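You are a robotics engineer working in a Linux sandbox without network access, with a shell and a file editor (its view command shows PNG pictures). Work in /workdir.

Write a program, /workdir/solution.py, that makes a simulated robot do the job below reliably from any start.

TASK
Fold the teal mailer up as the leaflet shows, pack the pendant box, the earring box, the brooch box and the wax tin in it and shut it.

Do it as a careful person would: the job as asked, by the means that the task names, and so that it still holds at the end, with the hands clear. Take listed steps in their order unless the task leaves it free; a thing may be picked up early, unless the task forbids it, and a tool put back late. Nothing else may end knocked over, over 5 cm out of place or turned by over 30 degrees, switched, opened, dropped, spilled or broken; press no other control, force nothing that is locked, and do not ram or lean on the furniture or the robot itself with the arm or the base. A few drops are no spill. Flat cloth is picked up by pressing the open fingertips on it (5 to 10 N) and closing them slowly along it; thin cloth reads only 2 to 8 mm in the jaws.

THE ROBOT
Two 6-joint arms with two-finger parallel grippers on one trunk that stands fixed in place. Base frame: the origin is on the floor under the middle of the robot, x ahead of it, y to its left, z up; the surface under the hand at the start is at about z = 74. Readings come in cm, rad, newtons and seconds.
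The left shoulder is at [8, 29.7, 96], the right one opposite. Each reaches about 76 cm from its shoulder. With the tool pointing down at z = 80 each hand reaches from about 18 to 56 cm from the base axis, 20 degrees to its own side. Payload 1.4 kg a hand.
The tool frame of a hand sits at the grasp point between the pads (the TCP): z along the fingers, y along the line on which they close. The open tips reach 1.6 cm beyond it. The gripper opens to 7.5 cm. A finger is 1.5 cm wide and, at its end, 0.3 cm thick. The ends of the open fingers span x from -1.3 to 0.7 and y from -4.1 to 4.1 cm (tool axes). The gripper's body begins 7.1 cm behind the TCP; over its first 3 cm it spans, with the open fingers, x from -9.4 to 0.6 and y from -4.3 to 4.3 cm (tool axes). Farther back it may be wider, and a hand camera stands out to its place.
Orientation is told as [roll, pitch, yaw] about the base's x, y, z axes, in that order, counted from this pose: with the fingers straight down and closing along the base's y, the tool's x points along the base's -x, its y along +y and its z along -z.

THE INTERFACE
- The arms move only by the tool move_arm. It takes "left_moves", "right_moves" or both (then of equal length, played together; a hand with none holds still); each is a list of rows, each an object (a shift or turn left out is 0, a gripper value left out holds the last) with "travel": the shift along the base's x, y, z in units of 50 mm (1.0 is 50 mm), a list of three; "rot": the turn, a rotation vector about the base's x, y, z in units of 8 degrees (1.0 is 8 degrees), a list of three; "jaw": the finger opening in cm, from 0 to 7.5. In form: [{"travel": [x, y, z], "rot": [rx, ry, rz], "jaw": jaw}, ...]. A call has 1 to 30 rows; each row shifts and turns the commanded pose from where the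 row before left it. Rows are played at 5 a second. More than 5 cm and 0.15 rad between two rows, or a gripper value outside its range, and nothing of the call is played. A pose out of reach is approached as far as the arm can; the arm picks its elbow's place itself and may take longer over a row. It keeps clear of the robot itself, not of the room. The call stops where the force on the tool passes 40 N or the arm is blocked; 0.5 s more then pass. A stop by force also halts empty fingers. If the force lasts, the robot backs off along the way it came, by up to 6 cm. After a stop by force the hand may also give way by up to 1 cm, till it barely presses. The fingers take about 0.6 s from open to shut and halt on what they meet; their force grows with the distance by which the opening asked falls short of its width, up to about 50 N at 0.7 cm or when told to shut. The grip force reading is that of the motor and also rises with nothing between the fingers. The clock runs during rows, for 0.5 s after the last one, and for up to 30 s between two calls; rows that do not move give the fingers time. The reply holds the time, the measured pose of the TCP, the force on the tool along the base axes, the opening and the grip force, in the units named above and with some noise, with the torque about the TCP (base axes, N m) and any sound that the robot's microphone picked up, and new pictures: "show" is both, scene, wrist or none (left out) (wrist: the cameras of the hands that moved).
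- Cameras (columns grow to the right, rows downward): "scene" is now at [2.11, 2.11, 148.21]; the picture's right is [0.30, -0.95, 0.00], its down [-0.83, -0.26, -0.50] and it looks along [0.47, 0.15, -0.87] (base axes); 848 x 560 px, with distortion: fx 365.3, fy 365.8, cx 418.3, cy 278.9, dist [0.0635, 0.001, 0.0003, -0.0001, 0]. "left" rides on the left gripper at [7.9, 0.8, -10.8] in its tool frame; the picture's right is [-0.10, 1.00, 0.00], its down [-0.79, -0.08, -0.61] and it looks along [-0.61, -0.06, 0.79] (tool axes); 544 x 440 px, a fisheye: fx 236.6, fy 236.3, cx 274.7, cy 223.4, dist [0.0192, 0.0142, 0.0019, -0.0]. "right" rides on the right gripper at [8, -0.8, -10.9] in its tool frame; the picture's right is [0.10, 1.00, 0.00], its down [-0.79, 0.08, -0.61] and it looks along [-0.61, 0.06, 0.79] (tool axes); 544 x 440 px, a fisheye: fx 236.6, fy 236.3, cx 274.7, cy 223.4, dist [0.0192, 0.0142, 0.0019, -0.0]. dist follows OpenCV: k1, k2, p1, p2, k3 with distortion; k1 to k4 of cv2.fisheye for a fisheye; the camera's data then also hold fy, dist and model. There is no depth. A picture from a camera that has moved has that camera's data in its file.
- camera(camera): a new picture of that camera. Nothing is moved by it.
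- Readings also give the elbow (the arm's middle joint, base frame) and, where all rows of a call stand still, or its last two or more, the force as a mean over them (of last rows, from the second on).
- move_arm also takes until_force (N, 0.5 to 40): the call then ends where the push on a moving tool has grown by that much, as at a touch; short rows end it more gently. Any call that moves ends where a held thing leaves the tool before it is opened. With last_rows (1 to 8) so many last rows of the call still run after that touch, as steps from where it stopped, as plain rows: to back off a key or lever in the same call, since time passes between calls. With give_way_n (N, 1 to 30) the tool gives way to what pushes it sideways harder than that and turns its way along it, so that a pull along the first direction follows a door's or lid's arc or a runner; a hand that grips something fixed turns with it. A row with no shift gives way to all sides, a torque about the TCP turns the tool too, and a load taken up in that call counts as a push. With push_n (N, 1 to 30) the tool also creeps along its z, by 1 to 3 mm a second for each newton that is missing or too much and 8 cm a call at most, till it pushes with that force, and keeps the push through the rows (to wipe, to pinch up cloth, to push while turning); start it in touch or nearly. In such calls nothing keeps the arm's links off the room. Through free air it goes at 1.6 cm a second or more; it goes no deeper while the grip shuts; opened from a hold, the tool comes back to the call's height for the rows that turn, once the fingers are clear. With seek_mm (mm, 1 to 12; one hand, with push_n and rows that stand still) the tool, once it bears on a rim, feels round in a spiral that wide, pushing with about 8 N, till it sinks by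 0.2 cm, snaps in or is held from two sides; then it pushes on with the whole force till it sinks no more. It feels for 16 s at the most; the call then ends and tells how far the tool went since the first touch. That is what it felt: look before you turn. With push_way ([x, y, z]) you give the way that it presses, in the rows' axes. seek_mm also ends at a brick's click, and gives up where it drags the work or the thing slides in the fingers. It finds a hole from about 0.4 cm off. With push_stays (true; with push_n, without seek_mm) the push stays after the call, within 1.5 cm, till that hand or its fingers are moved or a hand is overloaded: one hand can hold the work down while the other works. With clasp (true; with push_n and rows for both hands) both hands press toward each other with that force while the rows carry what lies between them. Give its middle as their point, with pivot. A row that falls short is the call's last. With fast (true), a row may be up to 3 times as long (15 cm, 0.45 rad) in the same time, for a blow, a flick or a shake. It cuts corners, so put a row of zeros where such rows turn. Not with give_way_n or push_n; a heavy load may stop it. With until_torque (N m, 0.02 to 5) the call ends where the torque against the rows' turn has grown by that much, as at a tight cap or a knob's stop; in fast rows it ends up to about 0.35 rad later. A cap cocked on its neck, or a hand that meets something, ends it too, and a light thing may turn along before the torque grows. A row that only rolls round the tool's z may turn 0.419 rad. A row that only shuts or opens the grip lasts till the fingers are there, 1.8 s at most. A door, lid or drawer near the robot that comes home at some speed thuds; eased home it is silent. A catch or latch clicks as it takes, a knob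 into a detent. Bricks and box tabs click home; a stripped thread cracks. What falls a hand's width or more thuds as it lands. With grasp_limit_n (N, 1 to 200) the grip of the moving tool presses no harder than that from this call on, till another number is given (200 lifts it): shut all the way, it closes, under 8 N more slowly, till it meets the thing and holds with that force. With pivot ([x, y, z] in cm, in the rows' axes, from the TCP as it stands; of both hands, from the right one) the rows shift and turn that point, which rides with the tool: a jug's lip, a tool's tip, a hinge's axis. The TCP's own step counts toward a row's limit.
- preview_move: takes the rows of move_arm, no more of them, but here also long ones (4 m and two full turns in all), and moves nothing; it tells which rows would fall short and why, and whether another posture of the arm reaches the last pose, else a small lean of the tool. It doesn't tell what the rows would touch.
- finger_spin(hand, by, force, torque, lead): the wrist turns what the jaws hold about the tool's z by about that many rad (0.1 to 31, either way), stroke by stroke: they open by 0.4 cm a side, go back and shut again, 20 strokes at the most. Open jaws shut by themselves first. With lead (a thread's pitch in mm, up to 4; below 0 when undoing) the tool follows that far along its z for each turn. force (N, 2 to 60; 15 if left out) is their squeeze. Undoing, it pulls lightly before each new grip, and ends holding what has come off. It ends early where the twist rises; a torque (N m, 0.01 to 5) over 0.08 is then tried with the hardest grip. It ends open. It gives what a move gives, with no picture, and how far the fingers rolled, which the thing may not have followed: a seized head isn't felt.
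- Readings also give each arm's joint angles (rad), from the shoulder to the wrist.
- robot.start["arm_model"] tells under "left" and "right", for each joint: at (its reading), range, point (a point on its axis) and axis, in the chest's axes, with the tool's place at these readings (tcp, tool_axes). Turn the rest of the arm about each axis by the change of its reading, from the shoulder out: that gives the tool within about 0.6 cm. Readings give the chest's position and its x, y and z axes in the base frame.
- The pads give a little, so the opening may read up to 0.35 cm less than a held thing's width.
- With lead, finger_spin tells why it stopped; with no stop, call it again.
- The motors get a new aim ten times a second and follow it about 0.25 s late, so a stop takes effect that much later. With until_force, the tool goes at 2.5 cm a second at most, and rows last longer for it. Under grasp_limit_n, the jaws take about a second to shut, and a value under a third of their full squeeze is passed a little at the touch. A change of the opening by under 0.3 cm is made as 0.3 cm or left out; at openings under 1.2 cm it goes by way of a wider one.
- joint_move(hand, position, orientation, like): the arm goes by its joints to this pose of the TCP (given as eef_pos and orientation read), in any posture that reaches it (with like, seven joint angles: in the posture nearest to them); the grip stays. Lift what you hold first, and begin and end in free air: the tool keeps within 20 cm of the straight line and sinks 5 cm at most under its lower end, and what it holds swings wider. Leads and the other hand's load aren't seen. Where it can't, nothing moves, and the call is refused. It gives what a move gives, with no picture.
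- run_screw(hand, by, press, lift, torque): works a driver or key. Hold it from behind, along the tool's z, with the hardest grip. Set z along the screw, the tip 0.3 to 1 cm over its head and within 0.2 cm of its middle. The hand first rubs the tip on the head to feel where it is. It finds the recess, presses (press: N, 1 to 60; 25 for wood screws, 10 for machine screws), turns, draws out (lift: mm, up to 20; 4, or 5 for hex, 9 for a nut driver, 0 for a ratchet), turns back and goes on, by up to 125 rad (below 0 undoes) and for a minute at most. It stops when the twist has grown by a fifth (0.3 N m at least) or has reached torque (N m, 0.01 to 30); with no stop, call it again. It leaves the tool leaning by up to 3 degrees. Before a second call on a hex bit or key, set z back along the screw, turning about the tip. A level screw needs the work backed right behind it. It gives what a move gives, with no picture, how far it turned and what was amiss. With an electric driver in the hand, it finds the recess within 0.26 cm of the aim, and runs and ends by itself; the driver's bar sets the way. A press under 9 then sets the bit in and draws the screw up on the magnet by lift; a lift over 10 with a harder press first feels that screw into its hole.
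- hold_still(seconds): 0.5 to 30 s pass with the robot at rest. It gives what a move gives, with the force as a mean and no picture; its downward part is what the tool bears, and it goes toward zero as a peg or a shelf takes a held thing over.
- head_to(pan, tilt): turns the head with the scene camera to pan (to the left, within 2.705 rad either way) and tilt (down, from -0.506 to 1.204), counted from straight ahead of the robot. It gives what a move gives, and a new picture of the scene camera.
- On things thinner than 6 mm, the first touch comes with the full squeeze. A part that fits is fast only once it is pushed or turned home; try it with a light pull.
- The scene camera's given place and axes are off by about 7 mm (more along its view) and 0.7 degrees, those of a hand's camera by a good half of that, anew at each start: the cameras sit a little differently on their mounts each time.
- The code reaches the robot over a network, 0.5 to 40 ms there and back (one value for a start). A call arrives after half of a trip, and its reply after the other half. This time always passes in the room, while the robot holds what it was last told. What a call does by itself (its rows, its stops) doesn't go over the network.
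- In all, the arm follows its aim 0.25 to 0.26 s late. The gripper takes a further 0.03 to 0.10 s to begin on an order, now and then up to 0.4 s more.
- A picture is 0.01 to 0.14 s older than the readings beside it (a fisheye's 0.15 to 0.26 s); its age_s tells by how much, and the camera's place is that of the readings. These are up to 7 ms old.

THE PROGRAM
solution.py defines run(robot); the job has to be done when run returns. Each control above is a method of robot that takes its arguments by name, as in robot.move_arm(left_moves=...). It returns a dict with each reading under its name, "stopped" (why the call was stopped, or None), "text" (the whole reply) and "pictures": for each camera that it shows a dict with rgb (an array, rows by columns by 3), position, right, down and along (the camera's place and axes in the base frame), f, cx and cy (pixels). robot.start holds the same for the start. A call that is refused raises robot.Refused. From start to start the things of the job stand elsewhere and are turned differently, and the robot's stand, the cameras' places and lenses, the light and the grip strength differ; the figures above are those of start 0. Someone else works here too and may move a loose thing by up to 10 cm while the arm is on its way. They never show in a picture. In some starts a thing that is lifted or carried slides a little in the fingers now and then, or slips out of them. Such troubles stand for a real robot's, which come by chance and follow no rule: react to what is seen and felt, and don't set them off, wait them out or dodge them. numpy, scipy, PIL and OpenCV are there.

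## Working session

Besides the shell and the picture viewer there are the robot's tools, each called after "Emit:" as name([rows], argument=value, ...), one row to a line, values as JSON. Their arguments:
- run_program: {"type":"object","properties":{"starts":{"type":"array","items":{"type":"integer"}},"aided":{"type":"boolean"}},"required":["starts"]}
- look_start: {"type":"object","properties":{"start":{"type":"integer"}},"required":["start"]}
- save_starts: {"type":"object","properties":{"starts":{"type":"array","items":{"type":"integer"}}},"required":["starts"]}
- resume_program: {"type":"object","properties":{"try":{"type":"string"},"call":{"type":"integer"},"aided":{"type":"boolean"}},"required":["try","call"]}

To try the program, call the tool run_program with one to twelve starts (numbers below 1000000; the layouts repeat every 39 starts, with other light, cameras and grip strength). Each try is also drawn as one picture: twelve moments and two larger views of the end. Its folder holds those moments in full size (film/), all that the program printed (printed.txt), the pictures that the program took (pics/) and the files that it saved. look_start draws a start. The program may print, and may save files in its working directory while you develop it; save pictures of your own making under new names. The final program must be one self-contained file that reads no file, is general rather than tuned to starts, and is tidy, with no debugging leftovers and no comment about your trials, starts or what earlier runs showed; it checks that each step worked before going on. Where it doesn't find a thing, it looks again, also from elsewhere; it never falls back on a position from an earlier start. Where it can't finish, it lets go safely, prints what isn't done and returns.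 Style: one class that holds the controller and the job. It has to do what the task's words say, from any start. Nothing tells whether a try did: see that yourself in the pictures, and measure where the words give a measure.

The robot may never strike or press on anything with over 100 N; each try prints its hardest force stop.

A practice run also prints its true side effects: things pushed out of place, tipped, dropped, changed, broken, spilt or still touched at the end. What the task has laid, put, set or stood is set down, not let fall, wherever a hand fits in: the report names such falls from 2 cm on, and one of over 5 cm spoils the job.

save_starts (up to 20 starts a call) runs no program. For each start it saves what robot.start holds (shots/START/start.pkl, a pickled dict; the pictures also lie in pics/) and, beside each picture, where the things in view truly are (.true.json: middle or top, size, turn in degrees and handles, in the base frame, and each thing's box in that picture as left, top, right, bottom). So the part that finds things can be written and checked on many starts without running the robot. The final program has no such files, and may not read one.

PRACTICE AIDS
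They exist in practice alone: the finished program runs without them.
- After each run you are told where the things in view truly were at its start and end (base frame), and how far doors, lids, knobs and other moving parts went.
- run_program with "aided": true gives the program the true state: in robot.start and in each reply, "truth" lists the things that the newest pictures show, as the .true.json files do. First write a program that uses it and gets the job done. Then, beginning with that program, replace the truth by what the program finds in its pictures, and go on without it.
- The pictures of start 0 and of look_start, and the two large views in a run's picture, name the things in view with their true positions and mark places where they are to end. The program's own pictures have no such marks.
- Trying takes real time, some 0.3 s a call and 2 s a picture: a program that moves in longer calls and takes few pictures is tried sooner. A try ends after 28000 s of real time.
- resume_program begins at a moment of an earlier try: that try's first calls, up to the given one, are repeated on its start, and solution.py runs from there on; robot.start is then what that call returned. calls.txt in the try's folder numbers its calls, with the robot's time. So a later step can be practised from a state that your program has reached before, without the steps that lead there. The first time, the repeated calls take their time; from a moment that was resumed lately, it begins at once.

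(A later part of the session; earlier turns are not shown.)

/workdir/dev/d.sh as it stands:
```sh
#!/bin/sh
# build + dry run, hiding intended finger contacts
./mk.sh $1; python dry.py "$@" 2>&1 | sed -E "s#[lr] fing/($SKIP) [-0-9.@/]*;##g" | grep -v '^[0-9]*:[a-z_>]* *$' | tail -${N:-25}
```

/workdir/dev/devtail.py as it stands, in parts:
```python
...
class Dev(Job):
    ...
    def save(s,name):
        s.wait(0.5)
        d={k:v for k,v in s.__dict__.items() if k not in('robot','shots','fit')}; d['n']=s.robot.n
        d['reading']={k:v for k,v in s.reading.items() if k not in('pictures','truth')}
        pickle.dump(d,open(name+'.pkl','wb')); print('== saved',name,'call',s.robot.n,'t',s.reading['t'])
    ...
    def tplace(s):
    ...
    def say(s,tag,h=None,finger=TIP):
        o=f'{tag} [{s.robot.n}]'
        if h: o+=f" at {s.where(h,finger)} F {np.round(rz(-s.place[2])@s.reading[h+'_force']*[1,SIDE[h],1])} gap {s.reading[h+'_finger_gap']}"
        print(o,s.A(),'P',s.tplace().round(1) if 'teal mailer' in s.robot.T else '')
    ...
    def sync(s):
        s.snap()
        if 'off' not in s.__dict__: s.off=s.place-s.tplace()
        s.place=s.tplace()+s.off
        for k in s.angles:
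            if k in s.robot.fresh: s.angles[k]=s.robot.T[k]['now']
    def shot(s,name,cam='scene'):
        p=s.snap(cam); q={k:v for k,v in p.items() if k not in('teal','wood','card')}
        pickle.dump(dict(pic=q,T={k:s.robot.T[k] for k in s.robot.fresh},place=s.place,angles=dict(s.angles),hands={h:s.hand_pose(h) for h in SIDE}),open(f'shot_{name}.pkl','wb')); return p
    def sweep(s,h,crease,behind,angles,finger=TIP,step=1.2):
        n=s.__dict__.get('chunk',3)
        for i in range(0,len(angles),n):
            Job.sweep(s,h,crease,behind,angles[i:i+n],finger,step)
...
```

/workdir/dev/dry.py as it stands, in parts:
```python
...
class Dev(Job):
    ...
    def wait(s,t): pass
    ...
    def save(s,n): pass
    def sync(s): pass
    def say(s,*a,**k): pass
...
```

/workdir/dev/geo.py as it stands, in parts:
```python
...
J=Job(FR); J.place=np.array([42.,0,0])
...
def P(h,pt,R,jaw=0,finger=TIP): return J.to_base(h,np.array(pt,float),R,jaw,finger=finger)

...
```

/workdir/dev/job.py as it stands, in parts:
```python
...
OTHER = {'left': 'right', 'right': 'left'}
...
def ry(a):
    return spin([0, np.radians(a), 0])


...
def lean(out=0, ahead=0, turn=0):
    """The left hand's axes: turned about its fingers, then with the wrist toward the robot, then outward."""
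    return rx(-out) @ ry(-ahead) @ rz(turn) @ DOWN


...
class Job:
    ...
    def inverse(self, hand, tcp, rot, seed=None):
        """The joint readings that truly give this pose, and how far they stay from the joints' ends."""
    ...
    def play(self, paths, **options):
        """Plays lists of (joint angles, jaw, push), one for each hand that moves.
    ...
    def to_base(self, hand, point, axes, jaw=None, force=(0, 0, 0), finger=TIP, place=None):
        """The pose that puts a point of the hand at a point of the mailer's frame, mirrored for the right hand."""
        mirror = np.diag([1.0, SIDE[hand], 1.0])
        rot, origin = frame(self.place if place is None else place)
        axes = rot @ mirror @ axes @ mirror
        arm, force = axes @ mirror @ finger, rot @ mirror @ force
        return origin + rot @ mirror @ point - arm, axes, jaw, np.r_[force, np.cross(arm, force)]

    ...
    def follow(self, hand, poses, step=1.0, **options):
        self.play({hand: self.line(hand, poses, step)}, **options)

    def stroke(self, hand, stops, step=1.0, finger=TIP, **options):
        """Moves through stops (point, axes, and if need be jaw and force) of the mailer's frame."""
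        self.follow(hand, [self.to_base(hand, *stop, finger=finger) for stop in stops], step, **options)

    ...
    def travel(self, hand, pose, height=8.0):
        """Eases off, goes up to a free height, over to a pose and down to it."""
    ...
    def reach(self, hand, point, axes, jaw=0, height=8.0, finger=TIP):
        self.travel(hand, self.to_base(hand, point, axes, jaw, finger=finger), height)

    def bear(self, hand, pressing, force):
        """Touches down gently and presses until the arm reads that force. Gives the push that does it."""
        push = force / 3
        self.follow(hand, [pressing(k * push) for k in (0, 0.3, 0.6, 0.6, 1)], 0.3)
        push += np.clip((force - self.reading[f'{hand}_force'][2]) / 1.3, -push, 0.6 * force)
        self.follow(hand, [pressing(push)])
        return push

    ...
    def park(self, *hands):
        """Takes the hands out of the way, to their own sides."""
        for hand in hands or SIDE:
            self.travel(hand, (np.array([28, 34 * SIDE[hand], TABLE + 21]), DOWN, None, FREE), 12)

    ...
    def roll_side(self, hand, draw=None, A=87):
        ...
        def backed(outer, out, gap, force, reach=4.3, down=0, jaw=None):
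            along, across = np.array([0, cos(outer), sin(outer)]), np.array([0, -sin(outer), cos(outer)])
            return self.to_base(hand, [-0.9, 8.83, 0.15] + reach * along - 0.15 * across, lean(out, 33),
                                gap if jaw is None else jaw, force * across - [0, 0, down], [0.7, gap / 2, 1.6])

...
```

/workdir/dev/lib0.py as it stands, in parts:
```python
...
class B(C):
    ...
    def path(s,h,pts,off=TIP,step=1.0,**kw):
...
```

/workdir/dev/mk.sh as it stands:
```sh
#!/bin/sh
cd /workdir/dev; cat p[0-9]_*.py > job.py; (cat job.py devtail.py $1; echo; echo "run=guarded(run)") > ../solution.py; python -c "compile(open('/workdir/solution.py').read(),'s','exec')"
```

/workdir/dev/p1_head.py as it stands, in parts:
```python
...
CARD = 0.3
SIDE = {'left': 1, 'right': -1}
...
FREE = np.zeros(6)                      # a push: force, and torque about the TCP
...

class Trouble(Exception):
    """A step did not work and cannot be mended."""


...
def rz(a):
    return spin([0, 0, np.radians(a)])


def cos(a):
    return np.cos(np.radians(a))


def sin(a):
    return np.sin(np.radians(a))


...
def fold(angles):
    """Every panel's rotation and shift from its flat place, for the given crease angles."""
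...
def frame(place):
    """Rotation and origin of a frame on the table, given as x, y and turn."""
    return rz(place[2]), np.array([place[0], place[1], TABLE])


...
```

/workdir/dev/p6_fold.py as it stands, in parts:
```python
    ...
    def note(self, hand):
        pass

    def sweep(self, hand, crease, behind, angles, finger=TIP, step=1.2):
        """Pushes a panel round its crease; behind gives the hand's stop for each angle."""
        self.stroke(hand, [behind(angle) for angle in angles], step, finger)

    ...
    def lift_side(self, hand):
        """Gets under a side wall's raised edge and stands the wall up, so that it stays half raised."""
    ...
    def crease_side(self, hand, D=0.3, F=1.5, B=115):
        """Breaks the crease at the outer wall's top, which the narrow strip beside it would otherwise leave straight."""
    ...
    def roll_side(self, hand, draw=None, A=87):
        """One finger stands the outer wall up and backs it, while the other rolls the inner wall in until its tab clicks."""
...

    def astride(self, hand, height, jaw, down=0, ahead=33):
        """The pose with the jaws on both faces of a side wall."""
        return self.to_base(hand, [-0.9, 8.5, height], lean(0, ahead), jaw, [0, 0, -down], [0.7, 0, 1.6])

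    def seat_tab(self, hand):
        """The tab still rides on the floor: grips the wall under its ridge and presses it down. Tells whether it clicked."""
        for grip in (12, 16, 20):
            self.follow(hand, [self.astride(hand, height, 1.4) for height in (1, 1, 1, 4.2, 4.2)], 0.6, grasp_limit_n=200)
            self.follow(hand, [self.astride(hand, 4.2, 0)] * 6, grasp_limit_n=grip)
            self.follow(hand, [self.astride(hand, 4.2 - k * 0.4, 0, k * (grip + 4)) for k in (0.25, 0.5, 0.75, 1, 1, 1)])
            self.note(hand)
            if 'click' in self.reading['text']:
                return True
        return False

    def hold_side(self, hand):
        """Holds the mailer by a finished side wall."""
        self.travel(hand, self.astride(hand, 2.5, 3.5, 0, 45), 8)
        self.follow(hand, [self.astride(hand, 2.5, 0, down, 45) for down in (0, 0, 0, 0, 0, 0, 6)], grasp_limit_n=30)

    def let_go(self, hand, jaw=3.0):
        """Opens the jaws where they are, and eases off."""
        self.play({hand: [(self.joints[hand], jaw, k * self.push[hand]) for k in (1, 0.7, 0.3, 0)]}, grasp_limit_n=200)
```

Emit:
resume_program(try="053_start33", call=222, aided=true)

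```text
start 33: the program ran to its end; ended at 592 s after 69 calls; force stops 0; side effects: none; picture: runs/058_start33/film.png
truly, at the start (base frame, cm): teal mailer middle [42.1, 2.7, 74.1], turned -84.0 degrees; pendant box middle [45.8, 27.1, 74.9], turned -30.0 degrees; teal mailer inside top [42.5, 2.7, 74.3], turned -84.0 degrees; earring box middle [59.0, -16.9, 74.9], turned -66.0 degrees; brooch box middle [55.1, -24.2, 74.9], turned 57.0 degrees; wax tin middle [47.3, 19.7, 74.8], turned -55.0 degrees; teal mailer right front ear middle [35.5, -8.7, 74.1], turned to -0.0 degrees (shut 90.0, open 0.0); teal mailer right outer wall middle [43.2, -8.8, 74.1], turned to -0.0 degrees (shut 90.0, open 0.0); teal mailer front wall middle [34.4, 1.9, 74.1], turned to 0.0 degrees (shut 90.0, open 0.0); teal mailer right wall top middle [43.5, -11.7, 74.1], turned to -0.0 degrees (shut 90.0, open 0.0); teal mailer right inner wall middle [43.8, -14.6, 74.1], turned to -0.0 degrees (shut 90.0, open 0.0); teal mailer right back ear middle [50.8, -7.2, 74.1], turned to 0.0 degrees (shut 90.0, open 0.0); teal mailer left front ear middle [33.5, 12.6, 74.1], turned to -0.0 degrees (shut 90.0, open 0.0); teal mailer back wall middle [49.9, 3.4, 74.1], turned to -0.0 degrees (shut 90.0, open 0.0); teal mailer left outer wall middle [41.0, 14.1, 74.1], turned to -0.0 degrees (shut 90.0, open 0.0); teal mailer right lid wing middle [58.5, -5.4, 74.1], turned to 0.0 degrees (shut 90.0, open 0.0)
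truly, at the end (base frame, cm): teal mailer middle [42.0, 1.6, 74.1], turned -91.0 degrees; pendant box middle [45.8, 27.1, 74.9], turned -30.0 degrees; teal mailer inside top [42.4, 1.6, 74.3], turned -91.0 degrees; earring box middle [59.0, -16.9, 74.9], turned -66.0 degrees; brooch box middle [55.1, -24.2, 74.9], turned 57.0 degrees; wax tin middle [49.9, 19.2, 74.8], turned -62.0 degrees; teal mailer right inner wall middle [41.7, -15.4, 75.9], turned to 8.8 degrees (shut 90.0, open 0.0); teal mailer right front ear middle [36.0, -9.0, 76.6], turned to -7.9 degrees (shut 90.0, open 0.0); teal mailer left front ear middle [38.9, 10.2, 76.9], turned to 89.4 degrees (shut 90.0, open 0.0); teal mailer left wall top middle [42.1, 10.1, 79.5], turned to 76.4 degrees (shut 90.0, open 0.0); teal mailer right wall top middle [41.8, -12.8, 74.6], turned to 14.6 degrees (shut 90.0, open 0.0); teal mailer left lid wing middle [48.4, 11.1, 84.5], turned to 9.0 degrees (shut 90.0, open 0.0); teal mailer left outer wall middle [42.2, 10.5, 76.8], turned to 89.6 degrees (shut 90.0, open 0.0); teal mailer left inner wall middle [42.1, 9.8, 77.0], turned to 102.7 degrees (shut 90.0, open 0.0); teal mailer right outer wall middle [41.8, -9.9, 74.3], turned to 4.2 degrees (shut 90.0, open 0.0); teal mailer right lid wing middle [48.4, -8.1, 84.4], turned to 0.2 degrees (shut 90.0, open 0.0)
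truly, parts that move: teal mailer right front ear turns from 90 (shut) to 0 (open) degrees: -0 at the start, -46.1 to 76.4 on the way, -7.9 at the end; teal mailer right outer wall turns from 90 (shut) to 0 (open) degrees: -0 at the start, -0 to 9.8 on the way, 4.2 at the end; teal mailer front wall turns from 90 (shut) to 0 (open) degrees: 0 at the start, 0 to 82.3 on the way, 82.2 at the end; teal mailer right wall top turns from 90 (shut) to 0 (open) degrees: -0 at the start, -0 to 18.4 on the way, 14.6 at the end; teal mailer right inner wall turns from 90 (shut) to 0 (open) degrees: -0 at the start, -0 to 9.6 on the way, 8.8 at the end; teal mailer right back ear turns from 90 (shut) to 0 (open) degrees: 0 at the start, 0 to 79.4 on the way, 66.5 at the end; teal mailer left front ear turns from 90 (shut) to 0 (open) degrees: -0 at the start, -0 to 90 on the way, 89.4 at the end; teal mailer back wall turns from 90 (shut) to 0 (open) degrees: -0 at the start, -0 to 89.9 on the way, 82.7 at the end
  [226] l [-1.1  8.7  3.5] g0.9/14 Ltop=70.2  | hold [-0.4  7.6  4.1] [ 1.  1. 16.]
  [230] l [-3.4  9.1  1.6] g1.0/20 RfrontE=70.0 RbackE=68.0 Router=1.6  | hold [-0.5  7.6  4.1] [-1. -0. 14.] 41.1 1.0 0.0
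  [234] l [-3.4  9.6  1.5] g0.9/30 RfrontE=63.1 RbackE=58.2 Linner=109.2  | hold [-0.5  7.6  4. ] [ 0.  0. 16.] 40.9 1.6 1.0
['stopped', 'text', 't', 'left_eef_pos', 'left_orientation', 'left_force', 'left_mean force', 'left_wrist_torque', 'left_finger_gap', 'left_gripper_force', 'left_joint angles', 'left_elbow', 'right_eef_pos', 'right_orientation', 'right_force', 'right_mean force', 'right_wrist_torque', 'right_finger_gap', 'right_gripper_force', 'right_joint angles', 'right_elbow', "left joints allow a turn about the tool's z of", 'chest position', 'chest axes', 'head pan, tilt', 'truth', 'pictures']
left [238] LfrontE=89.4 RfrontE=62.8 Louter=89.6 Ltop=76.4 Rtop=0.9 Linner=102.6 Rinner=8.6 Lwing=8.9 P [41.7  1.1 -2.3]
== saved left call 239 t 497.4
  [246] r [-0.7 18.   9.5] g0.0/28 front=82.3 back=83.5 Ltop=76.7 Rtop=18.4 Linner=103.6 Lwing=8.9  | hold [-0.9  8.6  2.7] [-0.  1.  6.] 41.8 1.2 -2.0
  [248] r [-1.  13.   4.7] g4.0/0 RbackE=66.5 Router=3.9  | hold [-0.9  8.6  2.7] [-0.  1.  7.]
  [250] r [-1.1 13.   4.6] g2.0/0   | hold [-0.8  8.6  2.7] [-1.  1.  7.]
  [252] r [-1.1 13.   4. ] g0.0/34   | hold [-0.9  8.6  2.7] [ 0. -0.  7.]
  [254] r [-0.8 12.9  3.3] g0.0/33   | hold [-0.8  8.6  2.7] [-0.  0.  8.]
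  [256] r [-0.8 12.9  2.1] g0.0/34   | hold [-0.8  8.6  2.7] [ 0. -1.  6.]
  [260] r [-1.  11.4  5.5] g0.0/33   | hold [-0.8  8.6  2.7] [1. 0. 6.]
  [262] r [-1.  12.4 10.7] g2.5/0   | hold [-0.8  8.6  2.7] [-1. -1.  6.]
  [266] r [-0.6  7.3  8.1] g7.5/0   | hold [-0.8  8.6  2.7] [-0.  0.  7.]
  [269] r [-0.5  6.9  6.3] g5.2/0   | hold [-0.8  8.6  2.7] [0. 0. 7.]
  [271] r [-0.7  7.   0.9] g3.9/0 RfrontE=34.2 Rtop=14.3  | hold [-0.8  8.6  2.7] [-0.  0.  7.]
  [273] r [-0.4  8.1  1.2] g0.0/7 RfrontE=55.7  | hold [-0.8  8.6  2.7] [-1. -0.  7.]
  [277] r [-3.3 10.3  2.1] g0.0/9 RfrontE=8.4  | hold [-0.8  8.6  2.7] [-0.  1.  6.]
  [281] r [-3.5 10.4  1.7] g0.0/11 RfrontE=0.9  | hold [-0.8  8.6  2.7] [0. 0. 7.]
  [285] r [-4.7 11.3  1. ] g0.0/44 RfrontE=-46.1  | hold [-0.8  8.9  2.7] [0. 1. 7.] 42.0 1.5 -1.0
right [290] LfrontE=89.4 RfrontE=-7.9 Louter=89.6 Router=4.2 Ltop=76.4 Rtop=14.6 Linner=102.7 Rinner=8.8 Lwing=9.0 P [42.   1.6 -0.9]
== saved right call 291 t 592.0
```

```bash
cd /workdir/dev; python - <<'E'
s=open('p6_fold.py').read()
a=s.index("    def seat_tab"); b=s.index("    def hold_side")
s=s[:a]+'''    def seat_tab(self, hand):
        """The tab still rides on the floor: grips the wall under its ridge and draws it down into its slot."""
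        self.follow(hand, [self.astride(hand, height, 1.4) for height in (1, 1, 1, 4.2, 4.2)], 0.6, grasp_limit_n=200)
        self.follow(hand, [self.astride(hand, 4.2, 0)] * 6, grasp_limit_n=13)
        self.let_go(OTHER[hand])
        self.park(OTHER[hand])
        for down in (7, 10, 13, 16):
            self.follow(hand, [self.astride(hand, 4.2 - down / 40, 0, down)] * 2)
            self.note(hand)
            if 'click' in self.reading['text']:
                break
        self.let_go(hand)

    def press_ridge(self, hand):
        """Presses a side wall's tab right home, with the fingers' slanted edges across its ridge."""
        def pressing(push):
            return self.to_base(hand, [0, 8.3, 5.7], lean(35, 0, 90), 3, [0, 0, -push], [-1.3, 0, 0.5])

        tcp, *rest = pressing(0)
        self.travel(hand, (tcp + [0, 0, 1.2], *rest), 8)
        self.bear(hand, pressing, 20)
        self.note(hand)

'''+s[b:]
s=s.replace("def let_go(self, hand, jaw=3.0):","def let_go(self, hand):").replace('''        self.play({hand: [(self.joints[hand], jaw, k''','''        jaw = max(3.0, self.reading[f'{hand}_finger_gap'])
        self.play({hand: [(self.joints[hand], min(jaw, 7.5), k''')
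open('p6_fold.py','w').write(s)
E
cat > e1.py <<'E'
def run(robot):
    j=Dev(robot,'053_start33/squeezed'); L,R='left','right'; j.looky=j.verbose=True
    j.seat_tab(L); j.park(L); j.sync(); j.say('seated')
    if j.angles['left outer']<80: return
    j.press_ridge(L); j.park(L); j.sync(); j.say('left'); j.save(L)
    j.hold_side(L)
    j.lift_side(R); j.note(R); j.crease_side(R,0.45); j.roll_side(R); j.save('squeezed'); j.seat_tab(R)
    j.park(); j.sync(); j.say('seated')
    j.press_ridge(R); j.park(R); j.sync(); j.say('right'); j.save(R)
E
SKIP="(left|right) (inner|outer|top)|(left|right) (front|back) ear" ./d.sh e1.py
```

```text
3:seat_tab   l fing/left wing 0.2@;    
3:seat_tab>let_go ROW right -1.0@;      
5:press_ridge l fing/left wing 0.3@; l body/left wing 0.7@;
5:press_ridge>bear l fing/left wing 0.3@; l body/left wing 0.0@;   
5:park    l fing/left wing 0.3@; l body/left wing 0.0@;
9:press_ridge r body/right wing 0.8@;
9:press_ridge>bear r body/right wing 0.7@;   
9:park    r body/right wing 0.7@;
dry ok
```

```bash
cd /workdir/dev; sed -i 's/\[0, 8.3, 5.7\], lean(35, 0, 90), 3,/[-1.3, 8.3, 5.7], lean(35, 0, 90), 3,/' p6_fold.py; SKIP="(left|right) (inner|outer|top)|(left|right) (front|back) ear" ./d.sh e1.py
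```

```text
3:seat_tab   l fing/left wing 0.2@;    
3:seat_tab>let_go ROW right -1.0@;      
5:press_ridge>bear l body/left wing 0.8@;   
5:park    l body/left wing 0.8@;
9:press_ridge r spare*10 0.5@;
9:press_ridge>bear r spare*10 0.5@;   
9:park r spare*10 0.5@;   
dry ok
```

Emit:
resume_program(try="053_start33", call=222, aided=true)

```text
start 33: the program ran to its end; ended at 589 s after 74 calls; force stops 0; side effects: none; picture: runs/059_start33/film.png
truly, at the start (base frame, cm): teal mailer middle [42.1, 2.7, 74.1], turned -84.0 degrees; pendant box middle [45.8, 27.1, 74.9], turned -30.0 degrees; teal mailer inside top [42.5, 2.7, 74.3], turned -84.0 degrees; earring box middle [59.0, -16.9, 74.9], turned -66.0 degrees; brooch box middle [55.1, -24.2, 74.9], turned 57.0 degrees; wax tin middle [47.3, 19.7, 74.8], turned -55.0 degrees; teal mailer right front ear middle [35.5, -8.7, 74.1], turned to -0.0 degrees (shut 90.0, open 0.0); teal mailer right outer wall middle [43.2, -8.8, 74.1], turned to -0.0 degrees (shut 90.0, open 0.0); teal mailer front wall middle [34.4, 1.9, 74.1], turned to 0.0 degrees (shut 90.0, open 0.0); teal mailer right wall top middle [43.5, -11.7, 74.1], turned to -0.0 degrees (shut 90.0, open 0.0); teal mailer right inner wall middle [43.8, -14.6, 74.1], turned to -0.0 degrees (shut 90.0, open 0.0); teal mailer right back ear middle [50.8, -7.2, 74.1], turned to 0.0 degrees (shut 90.0, open 0.0); teal mailer left front ear middle [33.5, 12.6, 74.1], turned to -0.0 degrees (shut 90.0, open 0.0); teal mailer back wall middle [49.9, 3.4, 74.1], turned to -0.0 degrees (shut 90.0, open 0.0); teal mailer left outer wall middle [41.0, 14.1, 74.1], turned to -0.0 degrees (shut 90.0, open 0.0); teal mailer right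 lid wing middle [58.5, -5.4, 74.1], turned to 0.0 degrees (shut 90.0, open 0.0)
truly, at the end (base frame, cm): teal mailer middle [42.4, -0.7, 74.2], turned -98.0 degrees; pendant box middle [45.8, 27.1, 74.9], turned -30.0 degrees; teal mailer inside top [42.8, -0.7, 74.3], turned -98.0 degrees; earring box middle [59.0, -16.9, 74.9], turned -66.0 degrees; brooch box middle [55.1, -24.2, 74.9], turned 57.0 degrees; wax tin middle [49.9, 19.2, 74.8], turned -62.0 degrees; teal mailer right lid wing middle [46.3, -10.9, 84.5], turned to 0.2 degrees (shut 90.0, open 0.0); teal mailer right wall top middle [41.2, -9.1, 79.4], turned to 95.0 degrees (shut 90.0, open 0.0); teal mailer right front ear middle [38.3, -8.7, 76.7], turned to 89.4 degrees (shut 90.0, open 0.0); teal mailer right outer wall middle [41.2, -9.5, 76.8], turned to 89.5 degrees (shut 90.0, open 0.0); teal mailer right inner wall middle [41.3, -8.8, 76.8], turned to 85.4 degrees (shut 90.0, open 0.0); teal mailer left front ear middle [40.6, 8.1, 76.7], turned to 89.4 degrees (shut 90.0, open 0.0); teal mailer left wall top middle [43.5, 7.8, 79.4], turned to 92.7 degrees (shut 90.0, open 0.0); teal mailer right back ear middle [44.1, -9.5, 76.7], turned to 89.4 degrees (shut 90.0, open 0.0); teal mailer left lid wing middle [48.6, 8.1, 84.5], turned to 9.1 degrees (shut 90.0, open 0.0); teal mailer left outer wall middle [43.6, 8.1, 76.8], turned to 89.5 degrees (shut 90.0, open 0.0)
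truly, parts that move: teal mailer right front ear turns from 90 (shut) to 0 (open) degrees: -0 at the start, -0 to 89.6 on the way, 89.4 at the end; teal mailer right outer wall turns from 90 (shut) to 0 (open) degrees: -0 at the start, -0 to 90.1 on the way, 89.5 at the end; teal mailer front wall turns from 90 (shut) to 0 (open) degrees: 0 at the start, 0 to 89.3 on the way, 89.3 at the end; teal mailer right wall top turns from 90 (shut) to 0 (open) degrees: -0 at the start, -0 to 98.4 on the way, 95 at the end; teal mailer right inner wall turns from 90 (shut) to 0 (open) degrees: -0 at the start, -0 to 110.9 on the way, 85.4 at the end; teal mailer right back ear turns from 90 (shut) to 0 (open) degrees: 0 at the start, 0 to 89.6 on the way, 89.4 at the end; teal mailer left front ear turns from 90 (shut) to 0 (open) degrees: -0 at the start, -0 to 90 on the way, 89.4 at the end; teal mailer back wall turns from 90 (shut) to 0 (open) degrees: -0 at the start, -0 to 89.3 on the way, 89.3 at the end
  [228] l [-1.1  8.5  4.1] g0.9/12 front=81.9 back=85.4 Ltop=70.4 Lwing=9.0 
  [230] l [-1.1  8.6  3.9] g0.9/14 Ltop=77.1 Linner=103.3 
  [231] heard: click [-2.0, -0.2, 17.6] [1.9, -0.8, -1.0]
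  [232] l [-1.2  8.6  3.7] g0.9/14 front=85.5 back=88.0 Ltop=80.8 Linner=99.6 
seated [235] LfrontE=89.4 RfrontE=77.7 Louter=89.5 Router=0.7 Ltop=80.9 Rtop=0.9 Linner=98.3 Rinner=8.6 Lwing=9.0 P [41.9  0.3 -4.1]
  [239] l [-1.7  6.3  5.2] g3.0/0 front=88.2 LfrontE=90.0 LbackE=90.0 Ltop=94.2 Linner=85.4 
left [241] LfrontE=89.4 RfrontE=77.7 Louter=89.5 Router=0.7 Ltop=94.0 Rtop=0.9 Linner=85.3 Rinner=8.6 Lwing=9.0 P [41.9  0.3 -3.9]
== saved left call 242 t 495.2
  [249] r [-0.6 18.   9.5] g0.0/42 Rinner=11.3  | hold [-0.9  8.7  2.7] [-1.  0.  8.]
  [251] r [-1.  13.1  4.7] g4.0/0 RfrontE=83.4 RbackE=83.7 Router=44.8  | hold [-0.9  8.7  2.7] [-1.  1.  8.]
  [253] r [-1.  13.   4.6] g2.0/0   | hold [-0.9  8.7  2.7] [-1. -0.  9.]
  [255] r [-1.  13.2  4.1] g0.2/30 Router=40.0 Rtop=9.8 Rinner=19.7  | hold [-0.9  8.7  2.7] [-1.  1.  8.]
  [257] r [-1.  13.6  3.3] g0.2/31 RfrontE=79.0 RbackE=79.6 Router=28.2 Rtop=36.3 Rinner=30.7  | hold [-0.9  8.7  2.7] [-1. -0.  9.]
  [259] r [-0.9 13.7  2.4] g0.2/30 Router=16.4 Rtop=68.6  | hold [-0.9  8.7  2.7] [-0.  1.  8.]
  [263] r [-0.9 11.5  5.4] g0.2/30 RfrontE=85.1 RbackE=85.5 Router=56.7 Rtop=41.9 Rinner=14.3  | hold [-0.9  8.6  2.7] [-1.  1.  8.]
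  [265] r [-1.  12.4 10.6] g2.5/0 Rtop=38.6  | hold [-0.9  8.7  2.7] [-1.  0.  8.]
  [269] r [-0.5  7.5  7.9] g7.5/0 RfrontE=88.8 Router=84.0  | hold [-0.9  8.7  2.7] [-1. -0.  7.]
  [272] r [-0.4  6.9  6.4] g5.2/0 RbackE=89.3 Router=88.2 Rtop=50.5 Rinner=16.9  | hold [-0.9  8.7  2.7] [-1.  0.  8.]
  [274] r [-0.5  6.9  1.1] g3.9/1 Rtop=98.4 Rinner=47.8  | hold [-0.9  8.6  2.7] [-1.  1.  9.]
  [276] r [-0.5  8.3  1.1] g0.9/35 Router=89.9 Rtop=70.8 Rinner=109.4  | hold [-0.9  8.7  2.7] [-1.  0.  9.]
== saved squeezed call 277 t 557.0
  [283] r [-0.5  8.6  4.4] g0.9/15  
  [284] heard: click [-0.9, 0.4, -1.0] [-3.9, -0.2, 17.6]
  [285] r [-0.5  8.7  4.2] g0.9/12 Rtop=80.5 Rinner=99.9 
seated [289] LfrontE=89.4 RfrontE=89.4 RbackE=89.4 Louter=89.5 Router=89.5 Ltop=92.7 Rtop=80.1 Rinner=99.0 Lwing=9.1 P [42.4 -0.7 -7.7]
  [293] r [-1.4  6.8  5.2] g3.0/0 Rtop=95.0 Rinner=85.4  42.4 -0.7 -8.0
right [295] LfrontE=89.4 RfrontE=89.4 RbackE=89.4 Louter=89.5 Router=89.5 Ltop=92.7 Rtop=95.0 Rinner=85.4 Lwing=9.1 P [42.4 -0.7 -7.7]
== saved right call 296 t 589.4
```

```bash
cd /workdir/dev
python - <<'E'
s=open('p6_fold.py').read()
s=s.replace("""def astride(self, hand, height, jaw, down=0, ahead=33):""","""def astride(self, hand, height, jaw, down=0, ahead=33, u=-0.9):""").replace("[-0.9, 8.5, height], lean(0, ahead)","[u, 8.5, height], lean(0, ahead)")
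s=s.replace("self.astride(hand, 2.5, 3.5, 0, 45)","self.astride(hand, 3.1, 3.5, 0, 45, -1.7)").replace("self.astride(hand, 2.5, 0, down, 45)","self.astride(hand, 3.1, 0, down, 45, -1.7)")
open('p6_fold.py','w').write(s)
s=open('p1_head.py').read()
s=s.replace('''

class Trouble''','''
THINGS = {'pendant box': (5.6, 4.0, 1.8), 'earring box': (4.0, 3.6, 1.8), 'brooch box': (4.8, 3.6, 1.8), 'wax tin': (3.8, 3.8, 1.7)}
ROWS = {'back': (2.4, 43, 0.6), 'front': (-1.8, 27, 0.1)}      # in the mailer: u, the hand's pitch, fingertips before the middle


class Trouble''',1)
open('p1_head.py','w').write(s)
E
cat > p7_pack.py <<'E'

    # ---- packing ----

    @staticmethod
    def clasp(spot, pitch, before, height, jaw=None):
        """The pose with the jaws across a thing at a spot (x, y and the hand's heading) that is that far off the table."""
        axes = rz(spot[2]) @ lean(0, pitch)
        rot, origin = frame(spot)
        return origin + rot @ [-before, 0, height + 0.4] - axes @ [0.7, 0, 1.6], axes, jaw, FREE

    def pick(self, hand, name, spot, width, pitch, before):
        """Takes a thing up from the table. Tells whether the jaws hold it."""
        wide = min(7.5, width + 2.4)
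        self.travel(hand, self.clasp(spot, pitch, before, 3, wide), 8)
        self.follow(hand, [self.clasp(spot, pitch, before, 0, wide)], 1.0)
        self.follow(hand, [self.clasp(spot, pitch, before, 0, 0)] * 6, grasp_limit_n=18)
        self.load = name
        self.note(hand)
        return abs(self.reading[f'{hand}_finger_gap'] - width) < 0.5

    def pack(self, hand, name, heading, row, v):
        u, pitch, before = ROWS[row]
        width = THINGS[name][0]
        self.pick(hand, name, [*self.things[name][:2], heading], width, pitch, before)
        rot, origin = frame(self.place)
        gate, over, slot = ([*(origin + rot @ [*point, 0])[:2], self.place[2]] for point in ((-3, 23 * SIDE[hand]), (u - 0.6, v), (u, v)))
        self.travel(hand, self.clasp(gate, pitch, before, 6.6), 3)
        self.follow(hand, [self.clasp(over, pitch, before, 6.6), self.clasp(slot, pitch, before, 4)], 2)
        self.follow(hand, [self.clasp(slot, pitch, before, CARD - 0.05)], 0.8)
        self.note(hand)
        self.load = None
        self.follow(hand, [self.clasp(slot, pitch, before, CARD, width + 0.7)] * 3 + [self.clasp(slot, pitch, before, 3), self.clasp(over, pitch, before, 7)],
                    1.2, grasp_limit_n=200)
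        self.follow(hand, [self.clasp(gate, pitch, before, 7)], 3)
E
cat > p8_shut.py <<'E'

    # ---- shutting ----

    def fold_wing(self, hand, far=150):
        """Folds a wing of the lid far in, so that it will enter the side wall."""
        wing = f'{hand} wing'
        rot, shift = fold(self.angles)['lid']

        def pressed(angle, force=1.2, reach=3.2):
            along, across = np.array([0, cos(angle), sin(angle)]), np.array([0, -sin(angle), cos(angle)])
            late = np.interp(angle, [30, 120], [0, 1])
            return (rot @ ([14.6, 7.72, 0.15] + reach * along - 0.3 * across) + shift, lean(50, 20 + 2 * late, -105 - 10 * late),
                    0, force * rot @ across * np.interp(angle, [0, 20], [0, 1]))

        self.reach(hand, *pressed(-15, 0, 7.5)[:3], 9)
        self.sweep(hand, wing, pressed, [-25, 0, 20, 40, 60, 80, 100, 120, 135, far], step=0.8)
        self.wait(5)
        self.note(hand)
        self.sweep(hand, wing, lambda angle: pressed(angle, 0), [120, 100, 65])
        self.angles[wing] = 85
        self.stroke(hand, [(pressed(65)[0] + [0, 5, 1], pressed(65)[1])], 2)

    def bend_tuck(self, hand):
        """Clamps the tuck flap and turns it forward on the upright lid."""
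        def clamped(angle, jaw=0, down=0, spare=1.6, lid=0):
            along = np.array([-sin(lid), 0, cos(lid)])
            point = [5.15, 0, 5.46] + 9.96 * along + spare * np.array([-sin(angle), 0, cos(angle)])
            return point, lean(0, angle, -90), jaw, -down * along

        lid = self.angles['lid'] + self.angles['back'] - 90
        self.reach(hand, *clamped(lid + 10, 5, 0, 6.5, lid)[:3], 22)
        self.stroke(hand, [clamped(lid + 5, 5, lid=lid)], 1.2)
        self.stroke(hand, [clamped(lid + 5, lid=lid)] * 6, grasp_limit_n=25)
        self.sweep(hand, 'tuck', lambda angle: clamped(angle, 0, 3, lid=-angle / 20), [20, 40, 60, 80])
        self.wait(4)
        self.sweep(hand, 'tuck', clamped, [65, 48])
        self.stroke(hand, [clamped(48, 3)] * 3 + [clamped(48, 3, 0, 6.5)], 1.5, grasp_limit_n=200)

    def close_lid(self, hand, T=118):
        """With one finger on the lid and one on the tuck flap, brings the flap in behind the front wall."""
        def cornered(lid, depth, gap=2.9, slant=7, down=0):
            along, across = np.array([-sin(lid), 0, cos(lid)]), np.array([-cos(lid), 0, -sin(lid)])
            point = [5.15, 0, 5.46] + (9.96 - depth) * along - 0.15 * across
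            return self.to_base(hand, point, lean(0, lid - slant, -90), gap, [0, 0, -down], [0.2, gap / 2, 1.6])

        self.travel(hand, cornered(0, -4.5, slant=-5), 22)
        for depth in (-2, -1, 0, 1, 1.8):
            self.follow(hand, [cornered(0, depth, slant=-3, down=np.interp(depth, [-2, 0], [0, 2.5]))], 0.6)
            self.angles['tuck'] = 90 + np.degrees(np.arctan2(depth, 2.9))
            self.note(hand)
        for lid in (15, 30, 45, 58, 66, 72):
            self.follow(hand, [cornered(lid, 1.8, slant=lid / 5 - 3, down=2)], 0.7)
            self.angles['lid'] = lid
            self.note(hand)
        self.follow(hand, [cornered(73, 1.8, 4, 25, 1.5), cornered(75, 1.8, 5.5, 45, 1.5)], 0.7)
        self.angles['tuck'] = 100
        self.note(hand)
        for lid, down in ((82, 2), (90, 3), (92, 6)):
            self.follow(hand, [cornered(lid, 1.8, 5.5, lid - 30, down)], 0.5)
            self.angles.update(lid=lid, tuck=90)
            self.note(hand)
        self.wait(6)
E
python - <<'E'
s=open('devtail.py').read()
s=s.replace("""            if k in s.robot.fresh: s.angles[k]=s.robot.T[k]['now']
""","""            if k in s.robot.fresh: s.angles[k]=s.robot.T[k]['now']
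        for k in THINGS:
            if k in s.robot.fresh: s.things[k]=np.r_[s.robot.T[k]['centre'][:2],s.robot.T[k]['yaw']]+s.off
    def items(s):
        F,O=frame(s.tplace())
        print('  items',*[f"{k[:4]} {((np.array(s.robot.T[k]['centre'])-O)@F).round(1)} {s.robot.T[k]['yaw']-s.tplace()[2]:.0f} t{s.robot.T[k]['tilt']}" for k in THINGS if k in s.robot.fresh])
""")
open('devtail.py','w').write(s)
s=open('dry.py').read()
s=s.replace("    def sync(s): pass","    def items(s): pass\n    def sync(s): s.things={'pendant box':np.array([45.8,27.1,-30]),'wax tin':np.array([49.9,19.2,0]),'earring box':np.array([59,-16.9,-66]),'brooch box':np.array([55.1,-24.2,57])}")
open('dry.py','w').write(s)
E
cat > e1.py <<'E'
def run(robot):
    j=Dev(robot,'059_start33/right'); L,R='left','right'; j.sync(); j.angles['back']=89.3
    j.pack(L,'wax tin',10,'back',3.2)
    j.pack(L,'pendant box',j.things['pendant box'][2]+90,'front',2.7); j.park(L)
    j.pack(R,'brooch box',j.things['brooch box'][2]-90,'back',-3.2)
    j.pack(R,'earring box',j.things['earring box'][2]+90,'front',-3.5); j.park(R); j.sync(); j.items(); j.save('packed'); j.looky=True
    for h,far in((L,150),(R,165)):
        j.hold_side(OTHER[h]); j.fold_wing(h,far); j.let_go(OTHER[h]); j.park(); j.sync(); j.say('wing')
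    j.save('wings')
    j.bend_tuck(L); j.note(L); j.save('tuck')
    j.close_lid(L)
    j.park(L); j.sync(); j.say('shut'); j.wait(20); j.sync(); j.say('later'); j.save('shut')
E
SKIP="xx" ./d.sh e1.py
```

```text
5:pack r fing/right top 0.2@; r fing/right inner 0.2@;
8:hold_side r fing/right front ear -0.1@; r fing/right outer -0.1@; r fing/right top -0.1@; r fing/right inner -0.1@;
8:fold_wing r fing/right front ear -0.1@; r fing/right outer -0.1@; r fing/right top -0.1@; r fing/right inner -0.1@;
8:hold_side l fing/left front ear -0.1@883/85; l fing/left outer -0.1@883/85; l fing/left top -0.1@883/85; l fing/left inner -0.1@883/85;
8:fold_wing l fing/left front ear -0.1@937/85; l fing/left outer -0.1@937/85; l fing/left top -0.1@937/85; l fing/left inner -0.1@937/85;
TROUBLE the left hand cannot reach [47. -1. 96.]
```

```bash
cd /workdir/dev; python - <<'E'
s=open('p8_shut.py').read()
s=s.replace("return point, lean(0, angle, -90), jaw, -down * along","return point, ry(-angle) @ lean(25, 0, -90), jaw, -down * along")
s=s.replace("point = [5.15, 0, 5.46] + 9.96 * along + spare","point = [5.15, 1, 5.46] + 9.96 * along + spare").replace("spare=1.6","spare=1.7")
s=s.replace("lean(0, lid - slant, -90), gap, [0, 0, -down], [0.2, gap / 2, 1.6])","ry(slant - lid) @ lean(25, 0, -90), gap, [0, 0, -down], [0.7, -gap / 2, 1.6])")
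open('p8_shut.py','w').write(s)
E
SKIP="(left|right) (inner|outer|top|front ear)" ./d.sh e1.py; python - <<'E'
from geo import *
print(lean(25,0,-90).round(2))
E
```

```text
10:bend_tuck l fing/tuck -0.1@955/85;
TROUBLE the left hand cannot reach [50. -2. 94.]
[[-0.   1.   0. ]
 [ 0.9  0.  -0.4]
 [-0.4 -0.  -0.9]]
```

```bash
cd /workdir/dev; python - <<'E'
s=open('p8_shut.py').read()
s=s.replace("[0.7, -gap / 2, 1.6]","[0.7, gap / 2, 1.6]").replace("lean(25, 0, -90)","lean(30, 0, -90)").replace("point = [5.15, 0, 5.46] + (9.96","point = [5.15, 2, 5.46] + (9.96")
open('p8_shut.py','w').write(s)
E
cat > /tmp/s.py <<'E'
import sys; sys.path.insert(0,'/workdir/dev')
from geo import *
J.place=np.array([42.,0,0])
for z in(15,20):
  for v in(1,4):
    print(z,v,[(o,a,round(J.inverse('left',*P('left',[4,v,z],ry(-a)@lean(o,0,-90))[:2])[1],2)) for o in(20,35,50) for a in(-5,5,15)])
E
python /tmp/s.py; SKIP="(left|right) (inner|outer|top|front ear)" ./d.sh e1.py
```

```text
15 1 [(20, -5, np.float64(0.17)), (20, 5, np.float64(0.51)), (20, 15, np.float64(0.79)), (35, -5, np.float64(0.52)), (35, 5, np.float64(0.79)), (35, 15, np.float64(1.05)), (50, -5, np.float64(0.73)), (50, 5, np.float64(0.8)), (50, 15, np.float64(0.88))]
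15 4 [(20, -5, np.float64(0.24)), (20, 5, np.float64(0.55)), (20, 15, np.float64(0.82)), (35, -5, np.float64(0.51)), (35, 5, np.float64(0.79)), (35, 15, np.float64(1.02)), (50, -5, np.float64(0.7)), (50, 5, np.float64(0.77)), (50, 15, np.float64(0.84))]
20 1 [(20, -5, -1.0), (20, 5, np.float64(0.3)), (20, 15, np.float64(0.6)), (35, -5, np.float64(0.31)), (35, 5, np.float64(0.6)), (35, 15, np.float64(0.86)), (50, -5, np.float64(0.65)), (50, 5, np.float64(0.8)), (50, 15, np.float64(0.88))]
20 4 [(20, -5, np.float64(-0.05)), (20, 5, np.float64(0.35)), (20, 15, np.float64(0.63)), (35, -5, np.float64(0.31)), (35, 5, np.float64(0.6)), (35, 15, np.float64(0.86)), (50, -5, np.float64(0.59)), (50, 5, np.float64(0.77)), (50, 15, np.float64(0.84))]
10:bend_tuck l fing/tuck -0.1@955/85;
11:close_lid l fing/lid -0.1@974/122; l fing/front -0.1@977/122;
12:park l fing/lid -0.1@418/90;
dry ok
```

```bash
cd /workdir/dev; python - <<'E'
s=open('p8_shut.py').read()
a=s.index("    def close_lid")
s=s[:a]+'''    def close_lid(self, hand):
        """With one finger on the lid and one on the tuck flap, brings the flap in behind the front wall."""
        def cornered(lid, pitch, depth=1.6, gap=2.6, down=0):
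            along, across = np.array([-sin(lid), 0, cos(lid)]), np.array([-cos(lid), 0, -sin(lid)])
            point = [5.15, 2, 5.46] + (9.96 - depth) * along - 0.15 * across
            return self.to_base(hand, point, ry(-pitch) @ lean(30, 0, -90), gap, [0, 0, -down], [0.7, gap / 2, 1.6])

        self.travel(hand, cornered(0, 5, -4.5), 22)
        for depth in (-2, -1, 0, 1, 1.6):
            self.follow(hand, [cornered(0, 3, depth, down=np.interp(depth, [-2, 0], [0, 2.5]))], 0.6)
            self.angles['tuck'] = 90 + np.degrees(np.arctan2(depth, 2.6))
            self.note(hand)
        for lid in (15, 30, 45, 58, 65, 70):
            self.angles['lid'] = lid
            self.follow(hand, [cornered(lid, 3 + 0.8 * lid, down=2)], 0.7)
            self.note(hand)
        self.angles['tuck'] = 100
        self.follow(hand, [cornered(72, 35, down=1.5), cornered(75, 15, down=1.5), cornered(76, 15, gap=5, down=1.5)], 0.7)
        self.note(hand)
        for lid, down in ((82, 2), (90, 3), (92, 6)):
            self.angles.update(lid=lid, tuck=90)
            self.follow(hand, [cornered(lid, 12, gap=5, down=down)], 0.5)
            self.note(hand)
        self.wait(6)
'''
open('p8_shut.py','w').write(s)
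E
SKIP="(left|right) (inner|outer|top|front ear)" ./d.sh e1.py
```

```text
10:bend_tuck l fing/tuck -0.1@955/85;
11:close_lid l fing/lid -0.1@975/122;
12:park l fing/lid -0.1@418/90;
dry ok
```

Emit:
resume_program(try="059_start33", call=296, aided=true)

```text
start 33: the program ran to its end; ended at 618 s after 16 calls; force stops 0; side effects: none; picture: runs/060_start33/film.png
truly, at the start (base frame, cm): teal mailer middle [42.1, 2.7, 74.1], turned -84.0 degrees; pendant box middle [45.8, 27.1, 74.9], turned -30.0 degrees; teal mailer inside top [42.5, 2.7, 74.3], turned -84.0 degrees; earring box middle [59.0, -16.9, 74.9], turned -66.0 degrees; brooch box middle [55.1, -24.2, 74.9], turned 57.0 degrees; wax tin middle [47.3, 19.7, 74.8], turned -55.0 degrees; teal mailer right front ear middle [35.5, -8.7, 74.1], turned to -0.0 degrees (shut 90.0, open 0.0); teal mailer right outer wall middle [43.2, -8.8, 74.1], turned to -0.0 degrees (shut 90.0, open 0.0); teal mailer front wall middle [34.4, 1.9, 74.1], turned to 0.0 degrees (shut 90.0, open 0.0); teal mailer right wall top middle [43.5, -11.7, 74.1], turned to -0.0 degrees (shut 90.0, open 0.0); teal mailer right inner wall middle [43.8, -14.6, 74.1], turned to -0.0 degrees (shut 90.0, open 0.0); teal mailer right back ear middle [50.8, -7.2, 74.1], turned to 0.0 degrees (shut 90.0, open 0.0); teal mailer left front ear middle [33.5, 12.6, 74.1], turned to -0.0 degrees (shut 90.0, open 0.0); teal mailer back wall middle [49.9, 3.4, 74.1], turned to -0.0 degrees (shut 90.0, open 0.0); teal mailer left outer wall middle [41.0, 14.1, 74.1], turned to -0.0 degrees (shut 90.0, open 0.0); teal mailer right lid wing middle [58.5, -5.4, 74.1], turned to 0.0 degrees (shut 90.0, open 0.0)
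truly, at the end (base frame, cm): teal mailer middle [42.4, -0.7, 74.1], turned -98.0 degrees; pendant box middle [45.4, 26.4, 74.9], turned -39.0 degrees; teal mailer inside top [42.8, -0.7, 74.3], turned -98.0 degrees; earring box middle [59.0, -16.9, 74.9], turned -66.0 degrees; brooch box middle [55.1, -24.2, 74.9], turned 57.0 degrees; wax tin middle [45.3, 1.7, 75.1], turned -79.0 degrees; teal mailer left outer wall middle [43.6, 8.1, 76.8], turned to 89.5 degrees (shut 90.0, open 0.0); teal mailer left wall top middle [43.5, 7.8, 79.4], turned to 92.7 degrees (shut 90.0, open 0.0); teal mailer left front ear middle [40.6, 8.1, 76.7], turned to 89.4 degrees (shut 90.0, open 0.0); teal mailer left inner wall middle [43.5, 7.4, 76.8], turned to 86.5 degrees (shut 90.0, open 0.0); teal mailer left lid wing middle [48.6, 8.1, 84.5], turned to 9.1 degrees (shut 90.0, open 0.0); teal mailer front wall middle [37.2, 0.0, 76.8], turned to 89.3 degrees (shut 90.0, open 0.0); teal mailer back wall middle [47.5, -1.4, 76.8], turned to 89.3 degrees (shut 90.0, open 0.0); teal mailer lid middle [47.6, -1.4, 84.4], turned to -0.3 degrees (shut 90.0, open 0.0); teal mailer tuck flap middle [47.7, -1.4, 91.7], turned to -0.0 degrees (shut 90.0, open 0.0); teal mailer right lid wing middle [46.3, -10.9, 84.5], turned to 0.2 degrees (shut 90.0, open 0.0)
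truly, parts that move: teal mailer right front ear turns from 90 (shut) to 0 (open) degrees: -0 at the start, -0 to 89.6 on the way, 89.4 at the end; teal mailer right outer wall turns from 90 (shut) to 0 (open) degrees: -0 at the start, -0 to 90.1 on the way, 89.5 at the end; teal mailer front wall turns from 90 (shut) to 0 (open) degrees: 0 at the start, 0 to 89.3 on the way, 89.3 at the end; teal mailer right wall top turns from 90 (shut) to 0 (open) degrees: -0 at the start, -0 to 98.4 on the way, 95 at the end; teal mailer right inner wall turns from 90 (shut) to 0 (open) degrees: -0 at the start, -0 to 110.9 on the way, 85.6 at the end; teal mailer right back ear turns from 90 (shut) to 0 (open) degrees: 0 at the start, 0 to 89.6 on the way, 89.4 at the end; teal mailer left front ear turns from 90 (shut) to 0 (open) degrees: -0 at the start, -0 to 90 on the way, 89.4 at the end; teal mailer back wall turns from 90 (shut) to 0 (open) degrees: -0 at the start, -0 to 89.3 on the way, 89.3 at the end
  [301] l [ 4.2 20.4  0.7] g3.6/16  
  [305] l [1.9 2.9 1. ] g3.6/16  
  [311] l [-0.5 28.   0.7] g5.5/16  
  [312] stopped in row 4 (left hand): the held thing left the tool; the commanded pose is now the measured one [-1.7, 0.3, 0.1] [0.0, -1.1, 1.2]
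TROUBLE a move was cut short (stopped in row 4 (left hand): the held thing left the tool; the comm run:1083 > pack:915 > travel:396 > play:1068 > play:319
```

```bash
cd /workdir/dev; cat > e1.py <<'E'
def run(robot):
    j=Dev(robot,'059_start33/right'); L,R='left','right'; j.sync(); j.angles['back']=89.3
    def pack(h,n,d,row,v):
        for _ in range(3):
            try: return j.pack(h,n,10 if d is None else j.things[n][2]+d,row,v)
            except Trouble as e:
                print(e); j.load=None; j.play({h:[(j.joints[h],7.5,FREE)]*3},grasp_limit_n=200); j.park(h); j.sync(); j.items()
    pack(L,'wax tin',None,'back',3.2)
    pack(L,'pendant box',90,'front',2.7); j.park(L)
    pack(R,'brooch box',-90,'back',-3.2)
    pack(R,'earring box',90,'front',-3.5); j.park(R); j.sync(); j.items(); j.save('packed'); j.looky=True
    for h,far in((L,150),(R,165)):
        j.hold_side(OTHER[h]); j.fold_wing(h,far); j.let_go(OTHER[h]); j.park(); j.sync(); j.say('wing')
    j.save('wings')
    j.bend_tuck(L); j.note(L); j.save('tuck')
    j.close_lid(L)
    j.park(L); j.sync(); j.say('shut'); j.wait(20); j.sync(); j.say('later'); j.save('shut')
E
SKIP="(left|right) (inner|outer|top|front ear)" ./d.sh e1.py
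```

```text
15:bend_tuck l fing/tuck -0.1@955/85;
16:close_lid l fing/lid -0.1@975/122;
17:park l fing/lid -0.1@418/90;
dry ok
```

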